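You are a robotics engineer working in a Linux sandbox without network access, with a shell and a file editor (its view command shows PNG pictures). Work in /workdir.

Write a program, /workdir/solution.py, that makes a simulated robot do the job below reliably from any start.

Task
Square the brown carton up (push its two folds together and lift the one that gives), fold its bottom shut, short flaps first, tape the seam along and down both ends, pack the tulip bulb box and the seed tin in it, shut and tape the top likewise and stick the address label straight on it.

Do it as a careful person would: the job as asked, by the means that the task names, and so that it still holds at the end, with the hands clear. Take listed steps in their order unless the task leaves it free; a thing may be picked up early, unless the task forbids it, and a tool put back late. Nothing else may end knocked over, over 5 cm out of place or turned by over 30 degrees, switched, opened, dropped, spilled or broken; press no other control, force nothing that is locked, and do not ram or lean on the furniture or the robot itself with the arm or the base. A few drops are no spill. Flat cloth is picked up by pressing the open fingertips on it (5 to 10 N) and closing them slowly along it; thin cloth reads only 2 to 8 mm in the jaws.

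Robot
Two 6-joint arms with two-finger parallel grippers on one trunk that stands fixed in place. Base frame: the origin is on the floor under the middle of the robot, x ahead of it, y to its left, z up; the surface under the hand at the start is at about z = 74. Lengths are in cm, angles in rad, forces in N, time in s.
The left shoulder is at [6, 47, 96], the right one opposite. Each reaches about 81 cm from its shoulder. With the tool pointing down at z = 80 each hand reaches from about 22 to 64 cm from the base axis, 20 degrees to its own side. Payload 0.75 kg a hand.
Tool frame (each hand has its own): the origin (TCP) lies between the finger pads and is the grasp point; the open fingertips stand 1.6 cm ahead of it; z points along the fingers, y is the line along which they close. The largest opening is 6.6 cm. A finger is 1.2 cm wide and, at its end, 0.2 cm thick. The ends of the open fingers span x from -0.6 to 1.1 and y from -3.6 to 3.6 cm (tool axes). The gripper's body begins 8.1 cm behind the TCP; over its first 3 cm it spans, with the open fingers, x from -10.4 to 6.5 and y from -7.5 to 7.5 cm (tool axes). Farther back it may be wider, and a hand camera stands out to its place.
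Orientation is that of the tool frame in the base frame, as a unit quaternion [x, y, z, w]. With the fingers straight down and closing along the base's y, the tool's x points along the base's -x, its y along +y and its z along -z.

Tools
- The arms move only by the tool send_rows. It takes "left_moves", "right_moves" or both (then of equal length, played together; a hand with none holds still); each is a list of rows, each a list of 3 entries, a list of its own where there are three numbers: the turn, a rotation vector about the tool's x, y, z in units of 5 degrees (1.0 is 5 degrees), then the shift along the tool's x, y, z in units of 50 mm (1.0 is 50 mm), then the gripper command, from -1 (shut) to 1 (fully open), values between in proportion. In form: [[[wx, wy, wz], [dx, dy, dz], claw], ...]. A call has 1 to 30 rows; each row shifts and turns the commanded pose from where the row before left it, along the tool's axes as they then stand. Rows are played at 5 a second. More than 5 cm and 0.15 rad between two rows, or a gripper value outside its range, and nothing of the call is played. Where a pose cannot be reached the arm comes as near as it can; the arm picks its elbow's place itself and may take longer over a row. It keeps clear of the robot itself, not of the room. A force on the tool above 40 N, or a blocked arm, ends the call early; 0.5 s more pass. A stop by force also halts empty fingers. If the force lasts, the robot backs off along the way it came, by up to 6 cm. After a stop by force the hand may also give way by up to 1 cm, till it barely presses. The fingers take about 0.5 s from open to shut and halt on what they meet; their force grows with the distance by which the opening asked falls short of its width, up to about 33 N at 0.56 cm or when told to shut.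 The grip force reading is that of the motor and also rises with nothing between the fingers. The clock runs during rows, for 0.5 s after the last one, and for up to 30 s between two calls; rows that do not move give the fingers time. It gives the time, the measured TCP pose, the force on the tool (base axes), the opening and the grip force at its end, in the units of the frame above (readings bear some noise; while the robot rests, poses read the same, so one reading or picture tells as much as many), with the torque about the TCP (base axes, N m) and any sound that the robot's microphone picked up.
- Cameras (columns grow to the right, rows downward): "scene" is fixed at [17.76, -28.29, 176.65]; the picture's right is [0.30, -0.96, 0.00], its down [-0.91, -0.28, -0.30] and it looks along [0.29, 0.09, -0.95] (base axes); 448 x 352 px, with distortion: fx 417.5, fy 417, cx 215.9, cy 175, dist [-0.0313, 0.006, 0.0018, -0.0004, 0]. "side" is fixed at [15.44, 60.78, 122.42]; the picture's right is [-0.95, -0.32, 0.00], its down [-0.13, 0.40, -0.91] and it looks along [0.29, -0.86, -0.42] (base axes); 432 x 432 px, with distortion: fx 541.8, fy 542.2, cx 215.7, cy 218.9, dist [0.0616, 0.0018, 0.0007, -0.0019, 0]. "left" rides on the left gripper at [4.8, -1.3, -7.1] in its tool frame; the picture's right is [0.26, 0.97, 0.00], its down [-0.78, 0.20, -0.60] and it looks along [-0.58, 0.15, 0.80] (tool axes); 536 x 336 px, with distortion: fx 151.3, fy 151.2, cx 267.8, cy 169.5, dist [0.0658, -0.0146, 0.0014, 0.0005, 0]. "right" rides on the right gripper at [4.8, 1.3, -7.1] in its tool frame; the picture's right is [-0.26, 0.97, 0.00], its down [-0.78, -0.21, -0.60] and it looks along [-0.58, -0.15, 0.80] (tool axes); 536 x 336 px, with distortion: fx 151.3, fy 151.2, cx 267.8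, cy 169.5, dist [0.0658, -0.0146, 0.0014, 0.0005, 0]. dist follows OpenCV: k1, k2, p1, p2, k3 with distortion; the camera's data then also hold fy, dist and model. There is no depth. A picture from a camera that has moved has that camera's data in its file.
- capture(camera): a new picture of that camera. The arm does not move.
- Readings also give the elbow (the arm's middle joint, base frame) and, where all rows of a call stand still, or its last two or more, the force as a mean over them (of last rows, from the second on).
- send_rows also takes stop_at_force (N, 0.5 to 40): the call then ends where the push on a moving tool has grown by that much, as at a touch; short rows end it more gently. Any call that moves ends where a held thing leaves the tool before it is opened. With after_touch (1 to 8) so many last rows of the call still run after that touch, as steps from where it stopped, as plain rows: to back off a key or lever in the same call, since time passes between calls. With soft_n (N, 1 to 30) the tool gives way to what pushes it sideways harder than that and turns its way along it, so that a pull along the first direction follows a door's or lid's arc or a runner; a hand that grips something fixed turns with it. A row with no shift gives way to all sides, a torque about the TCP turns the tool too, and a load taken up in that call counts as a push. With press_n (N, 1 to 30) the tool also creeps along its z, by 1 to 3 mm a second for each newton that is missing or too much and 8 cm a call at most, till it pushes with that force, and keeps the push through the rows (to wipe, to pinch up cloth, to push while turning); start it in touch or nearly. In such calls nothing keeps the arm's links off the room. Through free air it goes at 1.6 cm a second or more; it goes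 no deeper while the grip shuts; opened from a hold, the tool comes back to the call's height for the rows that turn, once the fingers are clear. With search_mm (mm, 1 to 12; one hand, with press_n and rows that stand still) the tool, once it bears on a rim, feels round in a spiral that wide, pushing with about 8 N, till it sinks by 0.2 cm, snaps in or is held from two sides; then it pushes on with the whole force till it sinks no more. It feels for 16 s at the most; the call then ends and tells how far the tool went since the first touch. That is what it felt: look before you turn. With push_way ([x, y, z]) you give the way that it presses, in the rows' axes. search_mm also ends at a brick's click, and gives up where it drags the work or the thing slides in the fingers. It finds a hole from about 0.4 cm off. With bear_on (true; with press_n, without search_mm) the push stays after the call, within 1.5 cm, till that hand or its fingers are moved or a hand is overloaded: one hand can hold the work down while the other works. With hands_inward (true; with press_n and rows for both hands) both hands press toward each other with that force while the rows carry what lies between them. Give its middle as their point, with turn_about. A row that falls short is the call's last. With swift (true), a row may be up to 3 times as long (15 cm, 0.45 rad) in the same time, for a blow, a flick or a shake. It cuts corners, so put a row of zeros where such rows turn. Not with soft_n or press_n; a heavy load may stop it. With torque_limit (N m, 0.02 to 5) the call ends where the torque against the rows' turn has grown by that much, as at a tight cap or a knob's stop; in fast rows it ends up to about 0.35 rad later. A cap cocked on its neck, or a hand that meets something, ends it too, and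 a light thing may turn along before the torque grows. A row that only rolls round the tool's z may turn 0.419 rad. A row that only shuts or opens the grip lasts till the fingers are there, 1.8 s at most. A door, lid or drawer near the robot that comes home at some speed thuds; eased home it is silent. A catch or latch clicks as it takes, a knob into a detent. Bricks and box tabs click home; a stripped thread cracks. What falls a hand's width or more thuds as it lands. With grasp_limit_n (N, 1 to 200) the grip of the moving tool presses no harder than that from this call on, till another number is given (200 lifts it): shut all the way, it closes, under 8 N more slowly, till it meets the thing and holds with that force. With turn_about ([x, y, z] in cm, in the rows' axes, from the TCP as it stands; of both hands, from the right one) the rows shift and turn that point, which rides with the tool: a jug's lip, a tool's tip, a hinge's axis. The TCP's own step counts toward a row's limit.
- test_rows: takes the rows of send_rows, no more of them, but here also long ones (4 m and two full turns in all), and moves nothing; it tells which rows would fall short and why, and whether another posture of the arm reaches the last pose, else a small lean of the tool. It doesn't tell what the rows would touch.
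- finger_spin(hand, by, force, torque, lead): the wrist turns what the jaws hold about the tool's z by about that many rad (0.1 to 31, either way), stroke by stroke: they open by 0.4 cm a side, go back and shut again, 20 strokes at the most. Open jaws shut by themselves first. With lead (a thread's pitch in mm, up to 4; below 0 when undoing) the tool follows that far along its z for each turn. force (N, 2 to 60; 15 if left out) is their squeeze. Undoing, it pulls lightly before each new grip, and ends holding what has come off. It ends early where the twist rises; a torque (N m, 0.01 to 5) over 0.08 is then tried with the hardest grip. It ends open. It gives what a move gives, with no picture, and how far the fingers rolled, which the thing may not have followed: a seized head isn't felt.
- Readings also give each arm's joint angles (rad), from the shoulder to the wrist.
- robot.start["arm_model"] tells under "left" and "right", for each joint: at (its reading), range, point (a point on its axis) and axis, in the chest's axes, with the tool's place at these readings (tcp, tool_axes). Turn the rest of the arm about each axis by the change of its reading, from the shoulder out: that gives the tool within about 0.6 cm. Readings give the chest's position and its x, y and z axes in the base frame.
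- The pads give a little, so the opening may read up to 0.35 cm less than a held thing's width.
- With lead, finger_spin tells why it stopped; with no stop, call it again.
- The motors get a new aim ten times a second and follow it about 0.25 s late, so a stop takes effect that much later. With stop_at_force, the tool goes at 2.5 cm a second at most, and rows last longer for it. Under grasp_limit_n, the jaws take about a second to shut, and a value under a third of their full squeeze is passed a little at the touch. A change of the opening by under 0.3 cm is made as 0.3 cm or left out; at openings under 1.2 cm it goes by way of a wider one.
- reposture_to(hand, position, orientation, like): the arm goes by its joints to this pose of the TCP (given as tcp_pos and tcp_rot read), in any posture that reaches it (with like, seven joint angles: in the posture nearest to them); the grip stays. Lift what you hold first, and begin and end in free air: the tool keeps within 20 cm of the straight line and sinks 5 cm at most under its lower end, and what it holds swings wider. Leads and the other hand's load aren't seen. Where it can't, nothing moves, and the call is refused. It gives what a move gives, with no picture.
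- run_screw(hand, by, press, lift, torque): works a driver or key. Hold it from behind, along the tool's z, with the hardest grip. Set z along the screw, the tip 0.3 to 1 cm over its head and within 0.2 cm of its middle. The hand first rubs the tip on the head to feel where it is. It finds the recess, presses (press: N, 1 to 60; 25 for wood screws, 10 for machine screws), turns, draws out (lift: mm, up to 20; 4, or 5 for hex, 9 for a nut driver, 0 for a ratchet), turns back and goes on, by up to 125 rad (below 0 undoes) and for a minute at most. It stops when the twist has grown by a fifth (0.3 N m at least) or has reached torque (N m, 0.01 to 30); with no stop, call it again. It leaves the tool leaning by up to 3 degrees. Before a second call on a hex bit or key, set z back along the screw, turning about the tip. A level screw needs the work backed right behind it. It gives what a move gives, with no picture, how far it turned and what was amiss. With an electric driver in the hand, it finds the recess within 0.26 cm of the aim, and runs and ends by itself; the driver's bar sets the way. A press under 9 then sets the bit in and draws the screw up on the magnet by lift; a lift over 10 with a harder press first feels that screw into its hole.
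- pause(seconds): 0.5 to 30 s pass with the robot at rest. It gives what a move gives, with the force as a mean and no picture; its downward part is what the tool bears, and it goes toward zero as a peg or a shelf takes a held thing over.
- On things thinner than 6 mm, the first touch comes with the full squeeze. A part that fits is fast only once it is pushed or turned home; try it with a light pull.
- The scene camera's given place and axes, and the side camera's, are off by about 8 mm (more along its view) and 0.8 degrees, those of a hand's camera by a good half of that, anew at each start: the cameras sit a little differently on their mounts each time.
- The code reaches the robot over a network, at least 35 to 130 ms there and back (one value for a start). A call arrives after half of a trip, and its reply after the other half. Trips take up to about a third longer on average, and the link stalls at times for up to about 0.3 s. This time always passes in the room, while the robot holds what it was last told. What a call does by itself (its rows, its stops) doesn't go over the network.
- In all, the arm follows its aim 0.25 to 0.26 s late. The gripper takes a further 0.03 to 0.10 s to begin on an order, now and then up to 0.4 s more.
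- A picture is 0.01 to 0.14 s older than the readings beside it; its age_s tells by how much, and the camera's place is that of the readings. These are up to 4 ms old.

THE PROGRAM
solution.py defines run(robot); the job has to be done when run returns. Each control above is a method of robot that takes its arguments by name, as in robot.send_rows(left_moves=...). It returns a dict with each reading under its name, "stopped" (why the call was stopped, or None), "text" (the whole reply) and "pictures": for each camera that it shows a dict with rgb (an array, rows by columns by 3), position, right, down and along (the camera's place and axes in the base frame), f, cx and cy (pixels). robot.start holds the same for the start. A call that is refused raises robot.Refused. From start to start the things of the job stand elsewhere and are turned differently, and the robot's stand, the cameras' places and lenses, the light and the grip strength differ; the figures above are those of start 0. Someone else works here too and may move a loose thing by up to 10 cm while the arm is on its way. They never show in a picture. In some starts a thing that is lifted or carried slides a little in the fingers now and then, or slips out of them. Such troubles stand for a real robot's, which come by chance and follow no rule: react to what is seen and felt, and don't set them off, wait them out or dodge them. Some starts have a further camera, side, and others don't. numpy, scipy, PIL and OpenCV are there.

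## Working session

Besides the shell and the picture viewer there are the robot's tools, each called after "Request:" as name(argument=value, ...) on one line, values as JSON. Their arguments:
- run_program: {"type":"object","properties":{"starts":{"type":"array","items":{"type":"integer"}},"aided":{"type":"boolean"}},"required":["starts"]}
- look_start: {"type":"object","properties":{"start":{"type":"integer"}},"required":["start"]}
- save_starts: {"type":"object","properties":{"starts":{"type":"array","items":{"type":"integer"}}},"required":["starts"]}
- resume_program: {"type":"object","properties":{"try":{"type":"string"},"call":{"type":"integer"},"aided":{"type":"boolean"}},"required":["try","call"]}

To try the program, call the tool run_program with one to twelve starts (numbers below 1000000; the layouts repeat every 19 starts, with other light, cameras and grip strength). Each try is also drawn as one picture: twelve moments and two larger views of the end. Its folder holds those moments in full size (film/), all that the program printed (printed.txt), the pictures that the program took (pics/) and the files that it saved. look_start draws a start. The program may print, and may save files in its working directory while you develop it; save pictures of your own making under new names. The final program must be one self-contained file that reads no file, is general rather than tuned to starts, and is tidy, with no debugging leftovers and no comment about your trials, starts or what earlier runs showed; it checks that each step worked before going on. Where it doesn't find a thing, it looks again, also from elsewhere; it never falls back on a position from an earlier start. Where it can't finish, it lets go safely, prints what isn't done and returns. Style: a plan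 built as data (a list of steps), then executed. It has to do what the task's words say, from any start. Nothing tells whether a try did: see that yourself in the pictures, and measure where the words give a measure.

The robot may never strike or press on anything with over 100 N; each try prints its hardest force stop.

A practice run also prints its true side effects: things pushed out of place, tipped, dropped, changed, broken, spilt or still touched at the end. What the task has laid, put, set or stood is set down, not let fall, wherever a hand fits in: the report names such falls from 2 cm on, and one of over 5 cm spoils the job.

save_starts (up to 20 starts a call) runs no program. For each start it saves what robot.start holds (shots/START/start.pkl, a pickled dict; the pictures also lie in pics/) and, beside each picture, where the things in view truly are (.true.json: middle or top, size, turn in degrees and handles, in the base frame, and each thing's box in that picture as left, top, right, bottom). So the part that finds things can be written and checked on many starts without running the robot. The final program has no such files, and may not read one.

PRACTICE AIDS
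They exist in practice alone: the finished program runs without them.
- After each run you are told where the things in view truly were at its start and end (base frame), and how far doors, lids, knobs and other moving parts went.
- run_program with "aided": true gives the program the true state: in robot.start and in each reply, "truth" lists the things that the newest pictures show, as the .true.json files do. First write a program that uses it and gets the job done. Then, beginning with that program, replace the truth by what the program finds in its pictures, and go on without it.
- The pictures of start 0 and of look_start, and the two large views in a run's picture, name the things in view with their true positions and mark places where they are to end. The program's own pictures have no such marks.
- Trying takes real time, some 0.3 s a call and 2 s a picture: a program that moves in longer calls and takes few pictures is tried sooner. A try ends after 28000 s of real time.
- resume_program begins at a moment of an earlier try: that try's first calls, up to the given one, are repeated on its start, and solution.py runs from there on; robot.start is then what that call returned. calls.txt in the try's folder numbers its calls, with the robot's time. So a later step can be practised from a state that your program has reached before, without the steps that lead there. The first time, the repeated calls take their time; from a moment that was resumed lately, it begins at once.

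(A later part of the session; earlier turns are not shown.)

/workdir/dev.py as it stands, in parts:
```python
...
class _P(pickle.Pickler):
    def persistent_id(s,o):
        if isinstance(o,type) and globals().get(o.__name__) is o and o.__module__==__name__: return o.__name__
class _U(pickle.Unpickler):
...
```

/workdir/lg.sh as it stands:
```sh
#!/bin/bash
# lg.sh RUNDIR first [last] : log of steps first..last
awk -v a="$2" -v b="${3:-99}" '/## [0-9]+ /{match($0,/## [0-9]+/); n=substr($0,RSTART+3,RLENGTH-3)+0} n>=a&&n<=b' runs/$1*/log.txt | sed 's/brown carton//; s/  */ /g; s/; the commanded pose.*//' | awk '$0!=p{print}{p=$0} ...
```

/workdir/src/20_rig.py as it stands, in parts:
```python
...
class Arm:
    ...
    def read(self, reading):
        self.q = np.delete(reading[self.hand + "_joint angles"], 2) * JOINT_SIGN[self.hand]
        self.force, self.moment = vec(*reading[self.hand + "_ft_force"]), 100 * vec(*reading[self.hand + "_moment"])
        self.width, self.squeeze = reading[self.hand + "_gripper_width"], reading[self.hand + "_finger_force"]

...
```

```bash
cd /workdir && python3 - <<'E'
s=open('dev.py').read()
s=s.replace("if isinstance(o,type) and globals().get(o.__name__) is o and o.__module__==__name__: return o.__name__","if isinstance(o,(type,type(log))) and globals().get(o.__name__) is o and o.__module__==__name__: return o.__name__")
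open('dev.py','w').write(s)
E
cat src/20_rig.py src/45_job.py
```

```text
# ---------------------------------------------------------------- moving the arms

PARK = {"left": vec(-0.35, -0.85, 2.25, 0, 1.55, -0.35), "right": vec(-0.8, -0.75, 2.15, 0, 1.55, -0.8)}


def grip_for(width):
    return width / 3.3 - 1


class Arm:
    """One arm: what calibration found out about it, and what it was last told."""

    def __init__(self, hand, reading):
        self.hand = hand
        self.offset = np.zeros(6)  # true joint angles less their readings
        self.base = np.zeros(3)  # shift of the whole arm
        self.mount = np.zeros(6)  # shift and turn of its camera, in the camera's axes
        self.grip = 1.0
        self.push = np.zeros(3)  # force that the tool is to exert
        self.adrift = True  # in a posture that straight moves may not get out of
        self.bear()
        self.restart(reading)

    def bear(self, weight=0, centre=0 * Z, lever=0 * Z):
        """Note what the hand holds: its weight, and where that and the push act in the tool's frame."""
        self.weight, self.centre, self.lever = weight, centre, lever

    def restart(self, reading):
        """Take up from where the arm has come to rest."""
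        self.read(reading)
        self.goal, self.sent = self.q.copy(), forward(self.hand, self.q)
        self.drag, self.trim = np.zeros(6), np.zeros(6)
        self.unsure = True  # of the pose that the robot counts its rows from

    def read(self, reading):
        self.q = np.delete(reading[self.hand + "_joint angles"], 2) * JOINT_SIGN[self.hand]
        self.force, self.moment = vec(*reading[self.hand + "_ft_force"]), 100 * vec(*reading[self.hand + "_moment"])
        self.width, self.squeeze = reading[self.hand + "_gripper_width"], reading[self.hand + "_finger_force"]

    def true(self, q):
        return shifted(forward(self.hand, q + self.offset), self.base)

    @property
    def pose(self):
        return self.true(self.q)

    @property
    def target(self):
        return self.true(self.goal)

    @property
    def parked(self):
        return np.abs(self.goal - PARK[self.hand]).max() < 0.05

    def solve(self, pose, near):
        q = inverse(self.hand, shifted(pose, -self.base), near + self.offset)
        return None if q is None else q - self.offset

    def leeway(self, q, path):
        """The least room to the joint limits along a path begun in posture q."""
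        least = room(q)
        for a, b in zip(path, path[1:]):
            count = int(max(vec(*gap(a, b)) / (3, 0.1))) + 1
            for i in range(1, count + 1):
                before, q = q, self.solve(between(a, b, i / count), q)
                if q is None:
                    return -9.0
                least = min(least, room(q), 0.6 - np.abs(q - before).max())
        return least

    def posture(self, path):
        """The leeway and joint angles of the best posture to begin a path in."""
        options = [q - self.offset for q in postures(self.hand, shifted(path[0], -self.base))]
        rated = [(self.leeway(q, path), q) for q in options]
        return max(rated, key=lambda r: min(r[0], 0.15) - 0.01 * np.abs(r[1] - self.goal).sum(), default=(-9.0, None))

    def order(self, goal):
        """The pose to command so that the joints get to goal, given friction and the push."""
        self.drag = np.clip(self.drag + (goal - self.goal) / FRICTION.clip(rad(0.2)), -1, 1)
        self.goal = goal
        p, R = forward(self.hand, goal)
        wrench = sum(np.r_[force, skew(R @ at) @ force] for force, at in ((self.push, self.lever), (self.weight * Z, self.centre)))
        give = jacobian(self.hand, goal).T @ wrench / 100 / STIFFNESS
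        give[0] = np.clip(give[0], *vec(-5.3, 5.3) / norm(p - SHOULDER[self.hand]))  # more would count as a blocked arm
        q = goal - SAG + FRICTION * self.drag + self.trim + give
        return forward(self.hand, np.clip(q, JOINT_LOW + 0.005, JOINT_HIGH - 0.005))

    def row(self, pose, grip):
        before = self.sent
        self.sent = pose = between(before, pose, 1 / max(1, *vec(*gap(before, pose)) / (4.95, 0.149)))
        spin, shift = rotvec(before.R.T @ pose.R), before.R.T @ (pose.p - before.p)
        return [(spin / rad(5)).tolist(), (shift / 5).tolist(), float(np.clip(grip, -1, 1))]


class Rig:
    """Moves both arms through true poses."""

    def __init__(self, robot):
        self.robot = robot
        self.arms = {hand: Arm(hand, robot.start) for hand in HANDS}
        self.left, self.right = self.arms.values()
        self.heard, self.moves = "", 0

    def note(self, reading, hands):
        """Take in a reply. A stop makes the measured pose the commanded one, also for a resting hand."""
        self.moves += 1
        self.heard += " ".join(re.findall(r"heard: (.*)", reading["text"])) + " "
        resting = {hand: forward(hand, arm.q) for hand, arm in self.arms.items() if hand not in hands}
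        for arm in self.arms.values():
            arm.read(reading)
        if reading["stopped"]:
            for hand in hands:
                self.arms[hand].restart(reading)
            for hand, pose in resting.items():
                self.arms[hand].sent, self.arms[hand].unsure = pose, True
                self.stay(hand)
            raise Stopped(reading["stopped"])

    def send(self, orders, **options):
        """Command equally long lists of (pose, grip); take up again after a row that fell a little short."""
        done, count, misses = 0, min(map(len, orders.values())), 0
        while done < count:
            batch = {hand: orders[hand][done:done + 30] for hand in orders}
            moves = {hand + "_moves": [self.arms[hand].row(*order) for order in batch[hand]] for hand in batch}
            reading = self.robot.send_rows(**moves, **options)
            self.note(reading, batch)
            short = re.findall(r"(left|right) hand out of reach.*?row (\d+)", reading["text"])
            played = min([int(row) for _, row in short] + [30, count - done])
            for hand in batch if short else ():
                self.arms[hand].sent = batch[hand][played - 1][0]
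            for hand, _ in short:
                self.arms[hand].sent, self.arms[hand].adrift = forward(hand, self.arms[hand].q), True
            done, misses = done + played, misses + bool(short)
            if misses > 4 or any(gap(self.arms[hand].sent, batch[hand][played - 1][0])[0] > 4 for hand, _ in short):
                for arm in map(self.arms.get, batch):
                    arm.goal = arm.q.copy()
                raise Stopped(f"the {short[0][0]} hand fell short")

    def play(self, tracks, hold=0, push=None, grip=None, **options):
        """Play equally long lists of joint angles, changing over to the given pushes and grips on the way."""
        arms = [self.arms[hand] for hand in tracks]
        orders, count = {arm.hand: [(arm.sent, arm.grip)] for arm in arms}, len(tracks[arms[0].hand])
        for i in range(count):
            for arm in arms:
                arm.push = arm.push + ((push or {}).get(arm.hand, arm.push) - arm.push) / (count - i)
                arm.grip = arm.grip + ((grip or {}).get(arm.hand, arm.grip) - arm.grip) / (count - i)
            stride = max(np.abs(tracks[arm.hand][i] - arm.goal).max() for arm in arms)
            legs = [(orders[arm.hand][-1][0], arm.order(tracks[arm.hand][i])) for arm in arms]
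            parts = int(max(stride / 0.25, *[max(vec(*gap(*leg)) / (4.9, 0.147)) for leg in legs])) + 1
            for arm, leg in zip(arms, legs):
                orders[arm.hand] += [(between(*leg, (k + 1) / parts), arm.grip) for k in range(parts)]
        self.send({hand: rows[1:] + rows[-1:] * hold for hand, rows in orders.items()}, **options)

    def move(self, step=3.0, swing=0.11, left=None, right=None, **options):
        """Go straight through a pose or list of poses, by step cm and swing rad a row at most."""
        paths = {hand: [self.arms[hand].target] + ([path] if isinstance(path, Pose) else list(path))
                 for hand, path in zip(HANDS, (left, right)) if path is not None}
        tracks = {hand: [self.arms[hand].goal] for hand in paths}
        for i in range(min(map(len, paths.values())) - 1):
            count = int(max(max(vec(*gap(*path[i:i + 2])) / (step, swing)) for path in paths.values()) + 0.999)
            for hand, path in paths.items():
                for k in range(max(count, 1)):
                    q = self.arms[hand].solve(between(*path[i:i + 2], (k + 1) / max(count, 1)), tracks[hand][-1])
                    if room(q) < -0.16:
                        raise Trouble(f"the {hand} hand cannot reach {path[i + 1].p.round()}")
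                    tracks[hand].append(q)
        self.play({hand: track[1:] for hand, track in tracks.items()}, **options)

    def swing(self, **goals):
        """Go by the joints to these angles."""
        tracks = {}
        for hand, q in goals.items():
            arm = self.arms[hand]
            arm.trim = np.zeros(6)
            if arm.adrift or q[4] * arm.goal[4] < 0:
                self.reposture(arm, q)
            else:
                tracks[hand] = (arm.goal, q)
        if tracks:
            count = 1
            for hand, (a, b) in tracks.items():
                way = [forward(hand, q) for q in np.linspace(a, b, 9)]
                need = [8 * max(vec(*gap(*leg)) / (4.4, 0.135)) for leg in zip(way, way[1:])]
                count = max(count, int(max(*need, np.abs(b - a).max() / 0.2)) + 1)
            self.play({hand: np.linspace(a, b, count + 1)[1:] for hand, (a, b) in tracks.items()})

    def reposture(self, arm, q):
        arm.sent = arm.order(q)
        for _ in range(3):
            try:
                reading = self.robot.reposture_to(
                    hand=arm.hand, position=arm.sent.p.tolist(),
                    orientation=Rotation.from_matrix(arm.sent.R).as_quat().tolist(),
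                    like=np.insert(q * JOINT_SIGN[arm.hand], 2, 0).tolist())
            except self.robot.Refused:
                continue
            arm.adrift = arm.unsure = False
            return self.note(reading, [arm.hand])
        arm.restart(self.robot.pause(seconds=0.5))
        raise Trouble(f"the {arm.hand} arm cannot change its posture")

    def fly(self, **paths):
        """Go by the joints to the first pose of each path, in a posture that can follow the rest."""
        goals = {}
        for hand, path in paths.items():
            path = [path] if isinstance(path, Pose) else list(path)
            leeway, goals[hand] = self.arms[hand].posture(path)
            if leeway < -0.16:
                raise Trouble(f"the {hand} hand cannot work at {path[0].p.round()}")
        self.vault(**goals)

    def vault(self, **goals):
        """Go to these joint angles by way of a safe height."""
        for stage in ({hand: raised(hand, self.arms[hand].goal) for hand in goals},
                      {hand: raised(hand, q) for hand, q in goals.items()}, goals):
            self.swing(**{hand: q for hand, q in stage.items() if np.abs(q - self.arms[hand].goal).max() > 0.03})

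    def park(self, *hands):
        self.vault(**{hand: PARK[hand] for hand in hands or HANDS})
        for hand in hands or HANDS:
            if self.arms[hand].unsure:
                self.reposture(self.arms[hand], PARK[hand])

    def touch(self, hand, goal, force=5):
        """Feel the way toward goal; tell whether the tool met something."""
        try:
            self.move(step=0.25, stop_at_force=force, **{hand: goal})
        except Stopped:
            return True
        return False

    def stay(self, *hands, rows=1, **options):
        self.play({hand: [self.arms[hand].goal] * rows for hand in hands}, **options)

    def press(self, rows=2, **pushes):
        self.stay(*pushes, rows=rows, push=pushes)

    def jaws(self, rows=3, limit=None, **grips):
        for hand, grip in grips.items():
            self.arms[hand].grip = grip
        self.stay(*grips, rows=rows, **({} if limit is None else {"grasp_limit_n": limit}))

    def settle(self, *hands, within=0.15, tries=3):
        """In free air, take out what friction has left of the last move."""
        for _ in range(tries):
            off = [hand for hand in hands if gap(self.arms[hand].pose, self.arms[hand].target)[0] > within]
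            if not off:
                return
            for arm in map(self.arms.get, off):
                error = arm.goal - arm.q
                way = np.where(np.abs(error) > rad(0.08), np.sign(error), 0)
                arm.drag = np.where(way != 0, way, arm.drag)
                arm.trim = np.clip(arm.trim + 0.8 * error * np.abs(way), -rad(1.5), rad(1.5))
            self.stay(*off, rows=2)


# ---------------------------------------------------------------- finding the things

LOOKOUT = {"left": tip(vec(24, 14, 108), aim(-25, 78)), "right": tip(vec(26, -38, 108), aim(0, 78))}
ALL_ROUND = range(-180, 180, 10)
OPEN, CREASED, SHUT = (0, 0, 0, 0), (0, 0, 53, 53), (90, 90, 90, 90)  # angles of an end's flaps
HELD = 34, 0, 0.2, 0.5, 0, 0  # how the gun mostly hangs in the pinch


def held_pose(angle, along, across, up, roll, yaw):
    """The gun in the tool's frame, swung by angle from the fingers' line."""
    R = turn(Y, angle - 90) @ rot(rad(vec(roll, 0, yaw)))
    return Pose(R @ vec(along, across, up), R)


class Job:
    """The robot and what is known of the things on its table."""

    def __init__(self, robot):
        self.rig = Rig(robot)
        self.eyes = Eyes(self.rig)
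        self.attempt = 0  # of the step at hand
        self.table = self.leaflet = self.label = self.gun = None
        self.flat, self.angle = None, 0  # the lying carton's left fold, and how far it is raised
        self.box, self.flaps = None, OPEN  # the middle of the standing carton's upper creases, and the flaps there
        self.gun_side = 1  # -1 where the gun has fallen on its other side
        self.held, self.slant = None, 0  # the gun in the right hand, and its angle to the fingers
        self.holding = None  # how the left hand holds the flaps down
        self.items = {}
        self.places = {}  # where the carton is to be for each stage, and where the gun belongs
        self.label_grip = None  # azimuth and pitch of the fingers that hold the label

    def views(self, lookouts=HANDS):
        """The scene camera's picture, then those of the hands, raised over the table."""
        yield self.eyes.look()
        for hand in lookouts:
            self.rig.fly(**{hand: LOOKOUT[hand]})
            self.rig.stay(hand, rows=2)
            picture = self.eyes.look(hand)
            self.rig.park(hand)
            yield picture

    def find(self, name, seek, needed, lookouts=HANDS):
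        for picture in self.views(lookouts):
            place, extras, match = seek(picture)
            self.report(name, place, extras, match, picture)
            if match >= needed:
                return place, extras
        raise Trouble(f"the {name} is not to be seen")

    def fixtures(self, with_gun=True):
        return [STAND, *self.leaflet, *feeder_blocks(self.label), *(gun_blocks(self.gun) if with_gun else ())]

    def clearance(self, points, aim_at=None):
        """The gap between points and all things but the one that is aimed at."""
        blocks = self.fixtures(aim_at is not self.gun)
        blocks += [item_block(item, place) for item, place in self.items.items() if item is not aim_at]
        blocks += [box_block(self.box, FLAP * (self.flaps != SHUT))] if self.box else []
        return min(block.distance(points).min() for block in blocks)

    def find_table(self):
        """The table's outline, and the leaflet that leans at its back."""
        picture, grid = self.eyes.look(), floor_grid()
        wood = morph(morph(is_green(picture.sample(picture.log, grid)), cv2.MORPH_CLOSE, 3), cv2.MORPH_OPEN, 7)
        if wood.sum() * CELL**2 < 1500:
            raise Trouble("the table is not to be seen")
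        self.table = ConvexHull(grid[wood, :2]).equations
        pale = (picture.sample(picture.shades["pale"], grid) > 0) & (self.inland(grid) > 0)
        for block in feeder_blocks(self.label):
            pale &= block.distance(grid, level=True) > 5
        sheet, self.leaflet = largest(morph(pale, cv2.MORPH_CLOSE, 3)), []
        if sheet.sum() * CELL**2 > 130:
            middle, (s, t), yaw = cv2.minAreaRect(grid[sheet, :2].astype(np.float32))
            self.leaflet = [Block(Place(vec(*middle, TABLE) + 0.5 * z * X, yaw), both_ways(s / 2), both_ways(t / 2), (0, z + 4))
                            for z in (0, 4, 8, 12)]

    def inland(self, points):
        """How far within the table's outline points lie."""
        return -(points[..., :2] @ self.table[:, :2].T + self.table[:, 2]).max(-1)

    def find_label(self):
        self.label, _ = self.find("label", lambda picture: locate(
            [picture], label_shape, search(picture, feeder_shape(), LABEL_LEVEL, ALL_ROUND)), 0.65)

    def find_gun(self):
        def seek(picture):
            found = [(locate([picture], lambda: gun_shape(side), search(picture, gun_shape(side)[:2], GUN_LEVEL, ALL_ROUND)), side)
                     for side in (1, -1)]
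            return max(((place, [side], match) for (place, _, match), side in found), key=lambda found: found[2])

        self.gun, (self.gun_side,) = self.find("tape gun", seek, 0.5, ["right"])

    def seek_item(self, picture, item):
        near = [(block, 7) for block in self.leaflet] + [(block, 1) for block in feeder_blocks(self.label)]
        near += [(item_block(TULIPS, self.items[TULIPS]), 1)] if item == TIN else []

        def barred(points):
            return np.any([self.inland(points) < -1, *[block.distance(points, level=True) < by for block, by in near]], 0)

        guesses = [search(picture, item_shape(item), TABLE, range(0, 180, 10) if item.oblong else [0], barred)]
        guesses += [self.items[item]] if item in self.items else []
        return max((locate([picture], lambda: item_shape(item), guess) for guess in guesses), key=lambda found: found[2])

    def find_item(self, item):
        self.items[item], _ = self.find(item.name, lambda picture: self.seek_item(picture, item), 0.7)
        return self.items[item]

    def confirm_item(self, item):
        """Make sure, from the left hand just over it, that an item is still where it was seen."""
        picture, place = self.eyes.look("left"), self.items[item]
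        seen, _, match = locate([picture], lambda: item_shape(item), place)
        self.report(item.name, seen, (), match, picture)
        if match < 0.3 or norm(seen.p - place.p) > 0.9 or item.oblong and abs(seen.yaw - place.yaw) > 8:
            raise Trouble(f"the {item.name} has been moved")

    def find_lying_carton(self):
        """From one side, raised walls can look like a shifted carton; so a fit near what is expected counts for more."""
        angles = (2,) if self.angle < 8 else (2, 15, 23, 33, 48, 68, 87, 105)

        def merit(found):
            place, (angle,), match = found
            return match - (min(0.03 * norm(place.p - self.flat.p) + 0.003 * abs(angle - self.angle), 0.15) if self.flat else 0)

        def seek(picture):
            return max((locate([picture], tube_shape, search(picture, tube_shape(angle), TABLE, range(-135, -39, 5)),
                               [angle], (3, 3, 10, min(angle / 2, 6))) for angle in angles), key=merit)

        self.flat, (self.angle,) = self.find("lying carton", seek, 0.6)

    def find_box(self, near, flaps, lookouts=HANDS):
        """Look for the standing carton near a place, then all over; give its shear."""
        level, shut = near.p[2], flaps == SHUT
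        spread = 2, 2, 8, 4 if flaps == OPEN and level == ON_FLAPS else 1, *[0.1 if shut else 3] * 4, 0.4, 0.4
        top = [("card", cuboid(both_ways(LONG), both_ways(WIDE), 0))]

        def seek(picture):
            guesses = near, search(picture, top, level, near.yaw + np.arange(-60, 61, 10))
            return max((locate([picture], lambda *x: box_shape(level, *x), guess, (0, *flaps, 0, 0), spread)
                        for guess in guesses), key=lambda found: found[2])

        self.box, extras = self.find("standing carton", seek, 0.45 if shut else 0.28, lookouts)
        self.flaps = flaps
        return extras[0]

    def find_gun_in_hand(self):
        """See how far the gun has swung in the pinch, from above and from between the left fingers."""
        tool, pictures = self.rig.right.pose, [self.eyes.look(), self.eyes.look("left")]
        shape = gun_shape() + [("card", cuboid((21, 24.3), (-2.2, -2), (-2.4, 2.4)))]

        def model(x):
            held = held_pose(*x)
            return [(shade, (corners @ held.R.T + held.p) @ tool.R.T + tool.p) for shade, corners in shape]

        x, match = max((fit(pictures, model, vec(angle, *HELD[1:]), (8, 0.5, 0.2, 0.3, 1.5, 1.5))
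                        for angle in range(20, 70, 8)), key=lambda found: found[1])
        self.report("held", None, x, match, pictures[0])
        if match < 0.12:
            raise Trouble("the tape gun is not to be seen in the hand")
        self.hold_gun(held_pose(*x))

    def hold_gun(self, held):
        self.held = held
        self.slant = deg(np.arctan2(held.R[0, 0], held.R[2, 0]))
        self.rig.right.bear(GUN_WEIGHT, *[held.p + held.R @ point for point in (GUN_CENTRE, ROLLER)])
```

```bash
cd /workdir && cat src/55_square.py src/60_close.py
```

```text
# ---------------------------------------------------------------- squaring the carton and standing it up
# The lying carton's frame has its origin on the table at the left fold, and s toward the right fold.

def on_flat(flat, z):
    return flat.tool(FLAT / 2, 0, z, 180, 90, 90)


def at_left_fold(flat, s, z, pitch=66):
    return flat.tool(s, 0, z, 0, pitch, -90)


def at_right_fold(flat, s, z, pitch=92):
    return flat.tool(FLAT + s + 0.2 + 0.015 * (pitch - 80), 0, z, 180, pitch, 90)


def behind_left_fold(flat, s, z=0, angle=0):
    """The open left hand as a stop: on the table while the wall is a wedge, flatter once the wall is steep."""
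    steep = np.interp(angle, (55, 85), (0, 1))
    return flat.tool(s, 0, z + 0.6 + 1.1 * steep, 0, 38 - 7 * steep)


def span_at(angle):
    """The right jaws open along with the fold, or it wedges between the fingertips."""
    return np.interp(angle, (55, 100, 125), (4.9, 6.2, 6.6))


def astride_fold(flat, angle, sink=0.6):
    """The open right hand, with one finger on the top wall and the other outside the raised right fold."""
    depth = np.interp(angle, (40, 65), (2.2, 1.5))
    pitch = deg(np.arccos(depth / span_at(angle)))
    back = span_at(angle) / 2 * sin(pitch) + depth / np.tan(rad(max(angle, pitch)))
    s, z = 2 * (LONG + WIDE * cos(angle)) + 0.15, CARD + 2 * WIDE * sin(angle)
    return flat.tool(s - back, 0, z - sink - depth / 2, 180, pitch, 90)


def slide_carton(job, goal):
    """Press on the flat carton and take it along, circling a little where it has to turn much."""
    rig, start = job.rig, job.flat
    ends = [place.moved(FLAT / 2) for place in (start, goal)]
    laps = int(max(0, abs(wrap(goal.yaw - start.yaw)) / 2 - norm(ends[1].p - ends[0].p)) / 7 + 0.8)
    path = []
    for share in np.linspace(0, 1, 8 * laps + 2):
        middle, round_about = ends[0].toward(ends[1], share), 1.2 * (heading(360 * laps * share) - X)
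        twist = 0.6 * wrap(middle.yaw - start.yaw)  # the fingertips slip round by some of their turn
        path.append(on_flat(Place(middle.p + round_about, middle.yaw + twist).moved(-FLAT / 2), 0.7))
    rig.right.grip = 1
    rig.fly(right=[on_flat(start, 12), *path])
    rig.move(right=on_flat(start, 2.5))
    rig.settle("right")
    rig.move(right=path[0], step=0.6)
    rig.press(right=-9 * Z)
    rig.move(right=path, step=0.7, swing=0.04, hold=2)
    for _ in range(2):
        lag = (path[-1].p - rig.right.pose.p) * (1, 1, 0)
        rig.move(right=shifted(rig.right.target, lag), step=0.7, hold=1)
    rig.move(right=path[-1])
    rig.press(right=0 * Z)
    rig.move(right=shifted(path[-1], 11 * Z))
    rig.park()
    job.flat = goal


def crack_carton(job, force):
    """Push the two folds together, and lift the right one as it gives."""
    rig, flat = job.rig, job.flat

    def rising(angle, off=0):
        return flat.tool(2 * (LONG + WIDE * cos(angle)) + 0.25 + off, 0, 2 * WIDE * sin(angle) - 0.6, 180, 87, 90)

    def squeeze(push):
        return {"left": flat.way(0.8 * push, 0, -5 - 0.22 * push), "right": flat.way(-push)}

    def span():
        return norm(tip_of(rig.right.pose) - tip_of(rig.left.pose))

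    def rise(angles, push):
        rig.move(left=[at_left_fold(flat, -0.3, left_z, np.interp(a, (35, 65), (66, 58))) for a in angles],
                 right=[rising(a) for a in angles], step=1, push=squeeze(push))
        job.trace("hands")

    job.angle = 22
    rig.left.grip = rig.right.grip = -1
    rig.fly(left=[at_left_fold(flat, *stage) for stage in ((-2, 10, 62), (-1, 0), (-1, 0, 58))],
            right=[at_right_fold(flat, 1, 12), at_right_fold(flat, 1, 0), rising(70)])
    rig.move(left=at_left_fold(flat, -1, 3), right=at_right_fold(flat, 1, 3))
    rig.settle(*HANDS)
    rig.move(left=at_left_fold(flat, -1, 1.2), right=at_right_fold(flat, 1, 1.2), step=0.4)
    rig.touch("left", at_left_fold(flat, -1, -1.5), 7)
    rig.press(left=-11 * Z)
    rig.touch("right", at_right_fold(flat, 1, -1.5), 7)
    (s, _, left_z), (_, _, right_z) = flat.local(tip_of(rig.left.target)), flat.local(tip_of(rig.right.pose))
    flat = flat.moved(s + 0.3)
    rig.move(right=at_right_fold(flat, -0.3, right_z + 0.2, 89), step=0.3)
    rig.press(rows=6, **squeeze(force))
    job.trace("hands")
    opened = span() - 0.9
    rig.move(right=at_right_fold(flat, -0.6, 2.1, 89), step=0.4)
    rig.move(right=at_right_fold(flat, -0.6, 2.1, 85), swing=0.02, hold=2)
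    rise(range(15, 36, 5), 12)
    if span() > opened:
        rig.press(rows=6, **squeeze(force))
        rise([35], 12)
    if span() < opened:
        rise(range(40, 71, 5), 6)
        back = [rising(55), rising(40), rising(35, 3)]
    else:
        back = [rising(20), rising(8), rising(8, 3)]
    rig.move(right=[*back, shifted(back[-1], 8 * Z)], step=1.5, push={"right": 0 * Z})
    rig.press(left=0 * Z)
    rig.move(left=[at_left_fold(flat, -1.8, 1, 58), at_left_fold(flat, -2.5, 10, 60)], step=1.5)
    rig.park()


def overbend_carton(job, shift):
    """Raise the walls, take the carton right by shift, and lean it well past square, so that it springs back to square."""
    rig, flat, first = job.rig, job.flat, min(job.angle, 95)
    along, moved = flat.way(1), flat.moved(shift)
    near = shifted(astride_fold(flat, first, 0), 2.2 * along)
    rig.left.grip, rig.right.grip = 1, grip_for(span_at(first))
    rig.fly(left=[behind_left_fold(flat, -3, 7, 90), behind_left_fold(flat, -2, 0, first), behind_left_fold(moved, 0, 0, 100)],
            right=[shifted(near, 8 * Z), near, astride_fold(flat, 100), astride_fold(moved, 135)])
    rig.move(left=behind_left_fold(flat, -1.8, 1.5, first), right=shifted(near, 1.5 * Z))
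    rig.move(left=behind_left_fold(flat, -0.9, 1, first), right=near, step=0.5)
    rig.settle(*HANDS, within=0.2)
    if first < 55:
        rig.touch("left", behind_left_fold(flat, -0.9, -0.8, first), 7)
    low = np.clip(rig.left.target.p[2] - behind_left_fold(flat, 0, 0, first).p[2], -0.4, 0.5)
    rig.move(left=behind_left_fold(flat, -0.6, low, first), right=astride_fold(flat, first + 1, 0), step=0.5,
             push={"left": -6 * (first < 55) * Z})
    job.trace("tube")
    for last, push, down in ((55, 4, 6), (100, 3, 0)):
        angles = np.arange(last, first, -5)[::-1]
        if len(angles):
            rig.move(left=[behind_left_fold(flat, -0.4 - 0.005 * a, low * (a < 85), a) for a in angles],
                     right=[astride_fold(flat, a) for a in angles], step=1, grip={"right": grip_for(span_at(last))},
                     push={"left": 0.6 * push * along - down * Z, "right": -push * along})
            first = last
            job.trace("tube")
    if shift:
        rig.move(left=behind_left_fold(moved, -0.9, 0.3, 100), right=astride_fold(moved, 100), step=1, push={"left": 2.5 * along})
    rig.press(right=-4 * along - 7 * Z)
    rig.move(left=[behind_left_fold(moved, s, z, 100) for s, z in ((-5, 2.5), (-8, 10), (-12, 19))], step=2, push={"left": 0 * Z})
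    rig.move(right=[astride_fold(moved, a) for a in (105, 110, 115, 120, 125)], step=1, grip={"right": 1})
    rig.touch("right", astride_fold(moved, 136), 9)
    rig.stay("right", rows=12)
    job.trace("tube")
    rig.move(right=[astride_fold(moved, a, 0.5) for a in range(125, 99, -5)], step=1, push={"right": 0 * Z})
    rig.move(right=shifted(rig.right.target, -8 * rig.right.target.R[:, 2]))
    rig.park()
    job.flat, job.angle = moved, 85


def to_near_flap(top, pitch, swivel):
    """The way of the right hand onto the near flap of the lying carton's top wall."""
    def hand(depth, extra):
        R = aim(top.yaw + 90, pitch + extra, -90) @ turn(Y, swivel)
        return tip(top.at(0, -HIGH - 1.3) - depth * R[:, 2], R)

    return [shifted(hand(9, 10), 7 * Z), shifted(hand(8.5, 5), -1.3 * Z), shifted(hand(4, 2), -0.5 * Z), hand(0, 0)]


def top_wall(flat, angle):
    return flat.moved(LONG + 2 * WIDE * cos(angle), 0, CARD / 2 + 2 * WIDE * sin(angle))


def standing_up(top, goal, pitch, swivel):
    """The way of the pinched flap from the lying carton to the one that stands on its top flaps."""
    def hand(place, z, pitch):
        return tip(place.at(z=z), aim(place.yaw + 90, pitch, -90) @ turn(Y, swivel))

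    start, end = top.moved(t=-HIGH - 1.3), goal.moved(t=WIDE, z=1.3)
    return [hand(start, 11, pitch), hand(start.toward(end, 0.4), 15, 42), hand(end.moved(t=-3), 10, 72),
            hand(end, 3.5, 87), hand(end, -0.3, 87), hand(end, 8, 80)]


def stand_carton(job, goal, pitch, swivel):
    """Pinch a bottom flap, let the carton hang from it, and set it down on its top flaps."""
    rig, top = job.rig, top_wall(job.flat, job.angle)
    approach, way = to_near_flap(top, pitch, swivel), standing_up(top, goal, pitch, swivel)
    rig.right.grip = 1
    rig.fly(right=approach + way)
    rig.move(right=approach[1])
    rig.settle("right")
    rig.move(right=approach[2:], step=1.5)
    for limit in (15, 200):
        if rig.right.width > 0.8:
            rig.jaws(rows=6, limit=limit, right=-1)
    job.trace("hands")
    rig.move(right=way[:4], push={"right": 0.9 * Z})
    rig.settle("right")
    rig.move(right=way[4], step=0.7, hold=1, push={"right": 0 * Z})
    job.trace("hands")
    rig.jaws(right=0)
    rig.move(right=way[5])
    rig.park()
    job.box = goal


# ---------------------------------------------------------------- folding an end shut

def beside_flap(angle, radius, off):
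    """How far inward and up from its crease a point lies that is off the outside of a bent flap."""
    return radius * sin(angle) - off * cos(angle), radius * cos(angle) + off * sin(angle)


def at_short_flap(box, side, angle, az, pitch, off=0.4, up=0):
    inward, z = beside_flap(angle, np.interp(angle, (30, 75, 135, 160), (6.3, 4.0, 3.5, 3.3)), off)
    return box.tool(side * (LONG - inward), 0, z - 0.4 + up, 90 + 90 * side + az, pitch, 90 * side)


def at_far_flap(box, angle, off=0.5, back=0):
    inward, z = beside_flap(angle, np.interp(angle, (30, 90), (6.2, 5.5)), off)
    pose = box.tool(-5.2 - back, WIDE - inward, z, -27, 26, -13)
    return shifted(pose, 3.4 * pose.R[:, 1])


def across_seam(box):
    return box.tool(6.6, -1, 0.4, -35, 28)


def beside_seam(box):
    return box.tool(1, 5.7, 0.4, -42, 28)


def crease_short_flaps(job):
    """Fold both short flaps in at once, so that the pushes cancel; the spread fingertips keep the walls square."""
    rig, box = job.rig, job.box

    def hand(side, angle, off=0.5, up=0):
        inward, z = beside_flap(angle, np.interp(angle, (60, 96), (6.2, 4.6)), off)
        return box.tool(side * (LONG - inward), 0, z - 0.4 + up, 90 + 90 * side, 60)

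    def go(*stages, push=0, **options):
        rig.move(left=[hand(-1, *stage) for stage in stages], right=[hand(1, *stage) for stage in stages],
                 push={"left": box.way(push), "right": box.way(-push)}, **options)

    rig.left.grip = rig.right.grip = 1
    rig.fly(**{name: [hand(side, 0, 3, 8), hand(side, 0, 2), hand(side, 96)] for name, side in zip(HANDS, (-1, 1))})
    go((0, 2))
    rig.settle(*HANDS)
    go((0, 0.8), step=1.3)
    go((16,), push=3, step=1)
    go((32,), (48,), push=2.5, step=1)
    job.trace("box")
    go((64,), (80,), (96,), step=1, hold=5)
    job.trace("box")
    go((60, 1), (40, 2.5, 2), (0, 4, 10), step=2)


def pin_short_flaps(job):
    """Overbend the right short flap, hold the left one, and wedge the right fingers between their tips."""
    rig, box = job.rig, job.box

    def left(angle, off=0.4, up=0):
        return at_short_flap(box, -1, angle, -25, np.interp(angle, (45, 100), (20, 25)), off, up)

    def right(angle, off=0.4, up=0):
        return at_short_flap(box, 1, angle, 0, np.interp(angle, (110, 150), (60, 78)), off, up)

    def wedge(z, roll=-90, s=0):
        return box.tool(s, -2.7, z, 180, 90, roll)

    over = [wedge(9, 90, 5), wedge(9, 0, 5), wedge(9, -90, 5), wedge(5), wedge(2)]
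    rig.left.grip = rig.right.grip = -1
    rig.fly(left=[left(45, 1, 8), left(100), at_far_flap(box, 0, 2.5, 12), at_far_flap(box, 90), across_seam(box), beside_seam(box)],
            right=[right(45, 1, 10), right(150), *over, wedge(-2)])
    rig.move(left=left(40, 1, 1), right=right(40, 1, 1))
    rig.settle(*HANDS, within=0.25)
    angles = range(60, 151, 15)
    rig.move(step=1, hold=15, push={"left": -7 * Z},
             left=[left(min(angle, 100)) for angle in angles], right=[right(angle) for angle in angles])
    rig.move(left=left(80), push={"left": -3 * Z})
    rig.move(right=[right(120), right(90, 1.5), right(70, 2, 1), *over], swing=0.14)
    rig.settle("right")
    rig.move(right=wedge(-0.6), step=1)
    rig.settle("right")
    rig.jaws(right=grip_for(3.6))
    for width in np.arange(3.92, 6.6, 0.32):
        before = rig.right.width
        rig.jaws(rows=1, right=grip_for(width))
        if rig.right.width - before < 0.17:
            break
    width = rig.right.width
    expect(width < 5.8, "the fingers did not catch the short flaps")
    rig.jaws(rows=1, right=grip_for(width - 0.35))
    rig.jaws(rows=1, right=grip_for(width + 0.08))
    rig.move(right=wedge(-2.2), step=0.5, hold=1, push={"right": -4 * Z})
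    rig.move(left=[left(80, 1.2), shifted(left(80, 1.7), box.way(-8))], push={"left": 0 * Z})


def fold_far_flap(job):
    """One left finger folds the far long flap; the other then hooks the far wall."""
    rig, box = job.rig, job.box
    rig.move(left=[at_far_flap(box, 0, off, back) for off, back in ((2.5, 12), (2.5, 3), (2, 0))], grip={"left": 1})
    rig.settle("left")
    rig.move(left=at_far_flap(box, 0))
    for angle in (20, 45, 70, 90):
        rig.move(left=at_far_flap(box, angle), step=0.7, push={"left": -9 * box.way(0, cos(angle), sin(angle))})
    rig.press(left=-13 * Z)
    rig.jaws(rows=2, right=-0.5)
    rig.move(right=[shifted(rig.right.target, box.way(*by)) for by in ((0, 0, 2), (0, -0.5, 5), (8, 0, 14))],
             step=1.5, push={"right": 0 * Z})


def fold_near_flap(job):
    rig, box = job.rig, job.box

    def right(angle, off=0.4):
        inward, z = beside_flap(angle, np.interp(angle, (10, 90), (6.5, 4.5)), off)
        return box.tool(0, inward + 3.3 - WIDE, z, 180, 55)

    rig.right.grip = 1
    rig.fly(right=[shifted(right(0, 2), box.way(2, 0, 10)), right(0, 2), right(90)])
    rig.move(right=right(0, 2))
    rig.settle("right")
    rig.move(right=right(0))
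    hook = rig.left.target
    for angle in (20, 45, 70, 90):
        rig.move(left=hook, right=right(angle), step=0.7,
                 push={"left": box.way(0, -7 * cos(angle), -13), "right": 6 * box.way(0, cos(angle), -sin(angle))})
    rig.press(right=-14 * Z)


def shift_hold(rig, hand, pose, force, grip=1):
    """Lift a hand off the carton and press it down again at pose."""
    rig.press(rows=1, **{hand: 0 * Z})
    rig.move(grip={hand: grip}, **{hand: [shifted(rig.arms[hand].target, 2.5 * Z), shifted(pose, 2.2 * Z)]})
    rig.settle(hand, within=0.25)
    rig.move(step=1, **{hand: pose})
    rig.press(rows=3, **{hand: -force * Z})


def hold_carton(job, hold, grip=1):
    job.holding = hold
    shift_hold(job.rig, "left", hold(job.box), 20, grip)


def hand_over_flaps(job):
    """Hand over hand, till the left fingers hold both flaps near the right end."""
    rig, box = job.rig, job.box
    shift_hold(rig, "left", box.tool(-6, 0, 0.4, -25, 26), 15)
    shift_hold(rig, "right", box.tool(9.7, 0.6, 0.4, 180, 50), 14)
    hold_carton(job, across_seam)
    rig.move(right=[shifted(rig.right.target, box.way(*by)) for by in ((0, 0, 2), (8, 0, 14))], push={"right": 0 * Z})
```

```bash
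cd /workdir && cat src/85_steps.py
```

```text
# ---------------------------------------------------------------- the steps and their checks

def calibrate(job):
    job.rig.park()
    views = job.eyes.survey("left") + job.eyes.survey("right")
    expect(len(views) > 5, "the hand cameras did not make out the table")
    misfit = job.eyes.calibrate(views)
    job.trace("misfit", misfit)
    for hand in HANDS:
        expect(sum(view[0] == hand and m < 60 for view, m in zip(views, misfit)) > 3, f"the {hand} views disagree")


def take_stock(job):
    job.find_label()
    job.find_table()
    job.find_gun()
    job.find_lying_carton()
    for item in (TULIPS, TIN):
        job.find_item(item)
    job.places = {"gun": job.gun, "flat": lying_place(job),
                  "bottom": standing_place(job, ON_FLAPS, standing_needs(ON_FLAPS), 67.5, 12),
                  "packing": standing_place(job, ON_BOTTOM, standing_needs(ON_BOTTOM)[:1], 59, 24),
                  "top": standing_place(job, ON_BOTTOM, standing_needs(ON_BOTTOM), 66.5, 12)}
    job.trace("places")


def clear_way(job, item):
    room = working_room(job)
    if item_strain(job, item, job.find_item(item), room) > 0.1:
        move_item(job, item, waiting_place(job, item, room))
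        expect(item_strain(job, item, job.find_item(item), room) < 1, f"the {item.name} is still in the way")


def place_carton(job):
    def off():
        return max(norm(job.flat.at(s) - goal.at(s)) for s in (0, FLAT))

    def good():
        return off() < 1.5 or off() < 4 and lying_strain(job, job.flat) < lying_strain(job, goal) + 1 + 2 * job.attempt

    goal = job.places["flat"]
    job.find_lying_carton()
    if not good():
        slide_carton(job, goal)
        job.find_lying_carton()
        expect(good(), "the flat carton did not come along")


def open_carton(job):
    job.find_lying_carton()
    if job.angle < 12:
        place_carton(job)
        crack_carton(job, 31 + 2 * job.attempt)
        job.find_lying_carton()
    expect(job.angle >= 12, "the fold did not give")


def square_carton(job):
    job.find_lying_carton()
    overbend_carton(job, best_shift(job, job.flat, lying_needs()[-1], pinch_needs(85))[1])
    job.find_lying_carton()
    expect(72 < job.angle < 105, "the carton is not square")


def raise_carton(job):
    job.find_lying_carton()
    goal, top = job.places["bottom"], top_wall(job.flat, job.angle)

    def dislike(way):
        leeway = job.rig.right.posture(to_near_flap(top, *way) + standing_up(top, goal, *way))[0]
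        return needs[way].strain(job, job.flat) + way[0] / 10 + abs(way[1]) / 50 + shortfall(20 * (leeway - 0.1))

    needs = pinch_needs(job.angle)
    job.trace("pinch", min(needs, key=dislike))
    stand_carton(job, goal, *min(needs, key=dislike))
    job.find_box(job.box, OPEN)


def fold_short_flaps(job):
    job.find_box(job.box, OPEN)
    crease_short_flaps(job)
    job.rig.park()
    job.find_box(job.box, CREASED)


def fold_first_long_flap(job):
    pin_short_flaps(job)
    job.trace("box")
    fold_far_flap(job)
    job.trace("box")


def fold_second_long_flap(job):
    if job.holding != across_seam:
        job.holding = None
        fold_near_flap(job)
        job.trace("box")
        hand_over_flaps(job)
        job.rig.park("right")
    job.find_box(job.box, SHUT, lookouts=())


def fetch_gun(job):
    job.find_box(job.box, SHUT, lookouts=())
    job.find_gun()
    take_gun(job)


def tape_seam(job):
    rig, strip = job.rig, Strip(job)
    strip.start()
    strip.run_along()
    strip.finish()
    rig.move(left=[shifted(rig.left.target, by) for by in (3 * Z, job.box.way(-10, 8, 14))], push={"left": 0 * Z})
    job.holding = None
    rig.park("left")


def put_gun_back(job):
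    def at_home():
        job.find_gun()
        return job.gun_side > 0 and norm(job.gun.at(9) - home.at(9)) < 4 and abs(wrap(job.gun.yaw - home.yaw)) < 25

    home = job.places["gun"]
    if not job.held and not at_home():
        job.rig.left.grip = 1
        job.rig.fly(left=shifted(across_seam(job.box), 3 * Z))
        take_gun(job)
        job.rig.park("left")
    if job.held:
        return_gun(job)
    expect(at_home(), "the tape gun is out of place")
    job.find_box(job.box, SHUT)


def turn_carton(job):
    turn_over(job)
    job.find_box(job.box, OPEN)


def pack_item(job, item):
    job.find_box(job.box, OPEN)
    job.find_item(item)
    pack(job, item)


def bring_carton(job, goal):
    shift_carton(job, goal)
    job.find_box(goal, job.flaps)
    expect(norm(goal.p - job.box.p) < 2 and abs(goal.yaw - job.box.yaw) < 6, "the carton did not come along")


def place_for_closing(job):
    job.find_box(job.box, OPEN)
    bring_carton(job, job.places["top"])


def clear_feeder(job):
    job.find_label()
    goal = labelling_place(job)
    job.trace("az", goal.p - job.box.p)
    if norm(goal.p - job.box.p) > 0:
        bring_carton(job, goal)


def label_carton(job):
    job.find_label()
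    grips = label_grips(job)
    take_label(job, *min(grips, key=lambda grip: label_strain(job.box, *grips[grip])))
    job.trace("az", job.label_grip)
    stick_label(job)


Step = namedtuple("Step", "what action details tries back", defaults=((), 1, 0))  # back: steps to repeat before a new try

PLAN = [
    Step("calibrate the arms", calibrate, tries=2),
    Step("find the things", take_stock, tries=2),
    Step("stand the tulip bulb box out of the way", clear_way, (TULIPS,), 4),
    Step("stand the seed tin out of the way", clear_way, (TIN,), 4),
    Step("slide the flat carton to where there is room", place_carton, tries=3),
    Step("push the folds together and lift one", open_carton, tries=4),
    Step("square the carton up", square_carton, tries=2),
    Step("stand the carton bottom up", raise_carton),
    Step("fold the bottom's short flaps", fold_short_flaps),
    Step("fold the bottom's far long flap", fold_first_long_flap, tries=3, back=1),
    Step("fold the bottom's near long flap", fold_second_long_flap, tries=2, back=2),
    Step("take the tape gun", fetch_gun, tries=4),
    Step("tape the bottom", tape_seam, tries=3, back=2),
    Step("put the tape gun back", put_gun_back, tries=4),
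    Step("turn the carton over", turn_carton),
    Step("pack the tulip bulb box", pack_item, (TULIPS,), 3),
    Step("pack the seed tin", pack_item, (TIN,), 3),
    Step("slide the carton to where both arms reach it", place_for_closing, tries=3),
    Step("fold the top's short flaps", fold_short_flaps),
    Step("fold the top's far long flap", fold_first_long_flap, tries=3, back=1),
    Step("fold the top's near long flap", fold_second_long_flap, tries=2, back=2),
    Step("take the tape gun again", fetch_gun, tries=4),
    Step("tape the top", tape_seam, tries=3, back=2),
    Step("put the tape gun back again", put_gun_back, tries=4),
    Step("make room at the label feeder", clear_feeder, tries=2),
    Step("stick the label on", label_carton),
]


def let_go(job, hands):
    """Stop pushing, lay the gun down, open the fingers and take the hands clear; tell whether that worked."""
    rig = job.rig
    for _ in range(3):
        try:
            if job.held and rig.right.width > 1.5:
                return_gun(job)
            job.held = None
            rig.right.bear()
            rig.stay(*hands, rows=3, push=dict.fromkeys(hands, 0 * Z), grip=dict.fromkeys(hands, 1))
            rig.park(*hands)
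            return True
        except Trouble as trouble:
            print(f"Trouble with letting go: {trouble}")
    return False


def carry_out(job, plan, done=0):
    """Work through the plan; give the number of steps done."""
    failures = [0] * len(plan)
    while done < len(plan):
        step, job.attempt = plan[done], failures[done]
        job.trace("step", done)
        try:
            step.action(job, *step.details)
            done += 1
        except Trouble as trouble:
            print(f"Trouble with '{step.what}': {trouble}")
            failures[done] += 1
            if not let_go(job, HANDS[bool(job.holding):]) or failures[done] == step.tries:
                let_go(job, HANDS)
                break
            done -= step.back
    return done


def run(robot):
    done = carry_out(Job(robot), PLAN)
    if done < len(PLAN):
        print("Not done:", "; ".join(step.what for step in PLAN[done:]))
    else:
        print("The carton is packed, taped and labelled.")
```

```bash
cd /workdir && for s in 22 31 33 29; do echo "--- $s"; W=150 ./lg.sh 102_start$s 5 5 | grep -v 'see lying' | head -24; done
```

```text
--- 22
## 5 push the folds together and lift one
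 [ 131 ["stopped in row 10 (left hand): the force on the tool changed by as much as was asked
 [ 134 ["stopped in row 9 (right hand): the force on the tool changed by as much as was asked
 l tip [37.3 -3.7 74. ] err [-0.1 0.16 -0.05] [ 0.5 0. -0.6] F [-0. 21. 1.] w 0.0
 r tip [ 36.6 -40.8 74.2] err [-0.04 0.58 0.38] [ 0.4 -0.1 0.1] F [ -0. -24. -3.] w 0.0
 l tip [37.1 -3.7 74. ] err [ 0.22 0.43 -0.03] [ 0.8 0. -0.4] F [-4. 16. -1.] w 0.0
 r tip [ 36.7 -38.2 82.2] err [ 0.53 -0.44 0.77] [ 0.2 -1. -0.1] F [ -1. -15. 0.] w 0.0
 [ 141 ['stopped in row 6 (right hand): the arm was blocked
Trouble with 'push the folds together and lift one': stopped in row 6 (right hand): the arm was blocked
## 5 push the folds together and lift one
 [ 157 ["stopped in row 8 (left hand): the force on the tool changed by as much as was asked
 [ 160 ["stopped in row 9 (right hand): the force on the tool changed by as much as was asked
 l tip [37.3 -4.3 74. ] err [-0.04 0.11 -0.05] [ 0.3 -0.2 -0.7] F [ 1. 21. 2.] w 0.0
 r tip [ 37.1 -41.4 74.2] err [0.25 0.55 0.48] [ 0.5 -0.8 -0.1] F [ 5. -25. -1.] w 0.0
 l tip [37.3 -4.3 74. ] err [-0.25 0.03 0.08] [ 0.6 -0. -0.7] F [-2. 12. 0.] w 0.0
 r tip [ 37.2 -38.8 82.2] err [0.65 0.74 0.84] [ 0.8 -1.8 0.7] F [ 0. -8. -2.] w 0.0
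 l tip [37.3 -4.3 74. ] err [-0.28 -0.15 -0.04] [ 0.3 -0.4 -0.5] F [ 4. -2. -2.] w 0.0
 r tip [ 37.2 -31.5 87.8] err [0.27 0.75 1.12] [ 1. -2.1 0.5] F [-2. -3. -0.] w 0.0
== 6 call 176 t 295
--- 31
## 5 push the folds together and lift one
 [ 111 ["stopped in row 8 (left hand): the force on the tool changed by as much as was asked
 [ 114 ["stopped in row 9 (right hand): the force on the tool changed by as much as was asked
 l tip [36.7 -8.9 73.9] err [-0.2 -0.03 -0.03] [ 0.3 0.1 -0.4] F [ 1. 20. 4.] w 0.0
 r tip [ 37.6 -45.9 74.1] err [0.17 0.44 0.33] [ 0.1 -0.4 0.8] F [ 1. -26. -2.] w 0.0
 l tip [36.8 -8.9 73.9] err [0.15 0.36 0.01] [ 0.6 -0.1 -0.4] F [-1. 12. -2.] w 0.0
 r tip [ 37.6 -43.4 82.2] err [ 0.69 -0.44 0.88] [-0.2 -1.7 -0.2] F [ 0. -12. 0.] w 0.0
 [ 121 ['stopped in row 6 (right hand): the arm was blocked (hand on something outside)
Trouble with 'push the folds together and lift one': stopped in row 6 (right hand): the arm was blocked (hand on something outside)
## 5 push the folds together and lift one
 [ 135 ["stopped in row 8 (left hand): the force on the tool changed by as much as was asked
 [ 138 ["stopped in row 9 (right hand): the force on the tool changed by as much as was asked
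 l tip [37.2 -9.4 73.9] err [ 0.03 -0.01 0.02] [ 0. -0.1 -0.2] F [ 4. 13. 6.] w 0.0
 r tip [ 38.4 -46.5 74.1] err [0.11 0.64 0.43] [ 0.1 -0.3 1.1] F [ 1. -26. -2.] w 0.0
 l tip [37.4 -9.4 73.9] err [-0.27 -0.15 -0. ] [-0.1 -0. -0.2] F [ 1. 6. -2.] w 0.0
 r tip [ 38.3 -43.9 82.2] err [0.44 0.78 0.86] [ 0.5 -1.3 0.9] F [-0. -6. -1.] w 0.0
 l tip [37.4 -9.4 73.9] err [-0.25 -0.07 -0.03] [ 0.2 0. -0.3] F [ 4. -1. -1.] w 0.0
 r tip [ 38.1 -36.6 87.8] err [0.24 0.63 0.84] [ 0.3 -1.3 0.3] F [-0. -3. -2.] w 0.0
== 6 call 154 t 274
--- 33
## 5 push the folds together and lift one
 [ 123 ["stopped in row 8 (left hand): the force on the tool changed by as much as was asked
 [ 126 ["stopped in row 9 (right hand): the force on the tool changed by as much as was asked
 l tip [34.7 -6.4 74.1] err [-0.11 0.06 0.07] [ 0.2 0.1 -0.5] F [-2. 18. 3.] w 0.0
 r tip [ 41.2 -42.9 74.1] err [0.38 0.64 0.5 ] [ 0.4 -0.7 0.3] F [ 6. -24. -2.] w 0.0
 [ 130 ['stopped in row 6 (right hand): the arm was blocked
Trouble with 'push the folds together and lift one': stopped in row 6 (right hand): the arm was blocked
## 5 push the folds together and lift one
 [ 163 ["stopped in row 9 (left hand): the force on the tool changed by as much as was asked
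 [ 166 ["stopped in row 9 (right hand): the force on the tool changed by as much as was asked
 l tip [34.1 -7.4 74.1] err [-0.33 -0.09 -0.02] [ 0.1 0.2 -0.6] F [-5. 24. 7.] w 0.0
 r tip [ 42. -43.6 74.1] err [0.24 0.56 0.4 ] [ 0.5 -0.5 0.5] F [ 5. -25. -3.] w 0.0
 [ 170 ['stopped in row 6 (right hand): the arm was blocked
Trouble with 'push the folds together and lift one': stopped in row 6 (right hand): the arm was blocked
## 5 push the folds together and lift one
 [ 202 ["stopped in row 7 (left hand): the force on the tool changed by as much as was asked
 [ 205 ["stopped in row 9 (right hand): the force on the tool changed by as much as was asked
 l tip [33.8 -6.8 74.1] err [-0.11 0.22 -0.05] [ 0.7 0. -0.7] F [-3. 26. 3.] w 0.0
 r tip [ 39.5 -43.4 74.1] err [0.3 0.77 0.44] [ 0.5 -0.7 0.4] F [ 7. -27. -2.] w 0.0
 [ 209 ['stopped in row 4 (right hand): the arm was blocked
Trouble with 'push the folds together and lift one': stopped in row 4 (right hand): the arm was blocked
THUD ## 5 push the folds together and lift one
 [ 226 ["stopped in row 7 (left hand): the force on the tool changed by as much as was asked
 [ 229 ["stopped in row 9 (right hand): the force on the tool changed by as much as was asked
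--- 29
## 5 push the folds together and lift one
 [ 122 ["stopped in row 7 (left hand): the force on the tool changed by as much as was asked
 [ 125 ["stopped in row 10 (right hand): the force on the tool changed by as much as was asked
 l tip [35.5 3.1 74. ] err [-0.16 0.09 -0.05] [ 0.4 0.2 -0.8] F [-6. 21. 2.] w 0.0
 r tip [ 45.8 -32.5 73.9] err [0.02 0.8 0.39] [ 0.5 -0.3 0. ] F [ 8. -19. -3.] w 0.0
 l tip [35.8 3.2 74. ] err [-0.13 0.14 0.05] [ 0.2 0.2 -1.1] F [-3. 10. -1.] w 0.0
 r tip [ 45.2 -30. 82.2] err [ 0.89 -0.14 1.15] [ 0.7 -2. -0.5] F [ 4. -12. -0.] w 0.0
 l tip [35.8 3.2 74. ] err [-0.17 0.19 0.04] [ 0.6 0.2 -0.8] F [-5. 12. -1.] w 0.0
 r tip [ 45.2 -30. 82.2] err [1.07 0.25 1.65] [ 0.9 -2.5 -0.2] F [ 6. -10. 3.] w 0.0
Trouble with 'push the folds together and lift one': the fold did not give
## 5 push the folds together and lift one
 [ 155 ["stopped in row 8 (left hand): the force on the tool changed by as much as was asked
 [ 158 ["stopped in row 11 (right hand): the force on the tool changed by as much as was asked
 l tip [35.9 3.4 74. ] err [-0.04 -0.04 0.05] [ 0.2 0. -0.4] F [-4. 20. 3.] w 0.0
 r tip [ 45.8 -32.3 73.9] err [-0.18 0.79 0.53] [ 1.2 0. -0.3] F [ 6. -18. -3.] w 0.0
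 l tip [35.9 3.4 74. ] err [-0.46 -0.18 0.03] [ 0.2 0.2 -0.8] F [-2. 6. -1.] w 0.0
 r tip [ 45.2 -29.8 82.2] err [0.08 1.19 0.99] [ 1.4 -1. 1.1] F [ 2. -6. -1.] w 0.0
 l tip [35.9 3.4 74. ] err [-0.42 -0.21 -0.04] [-0. -0.2 -0.8] F [ 2. -2. -6.] w 0.0
 r tip [ 43.2 -22.8 87.8] err [-0.04 0.83 1.02] [ 1.3 -1.3 0.8] F [-1. -2. -1.] w 0.0
== 6 call 174 t 297
```

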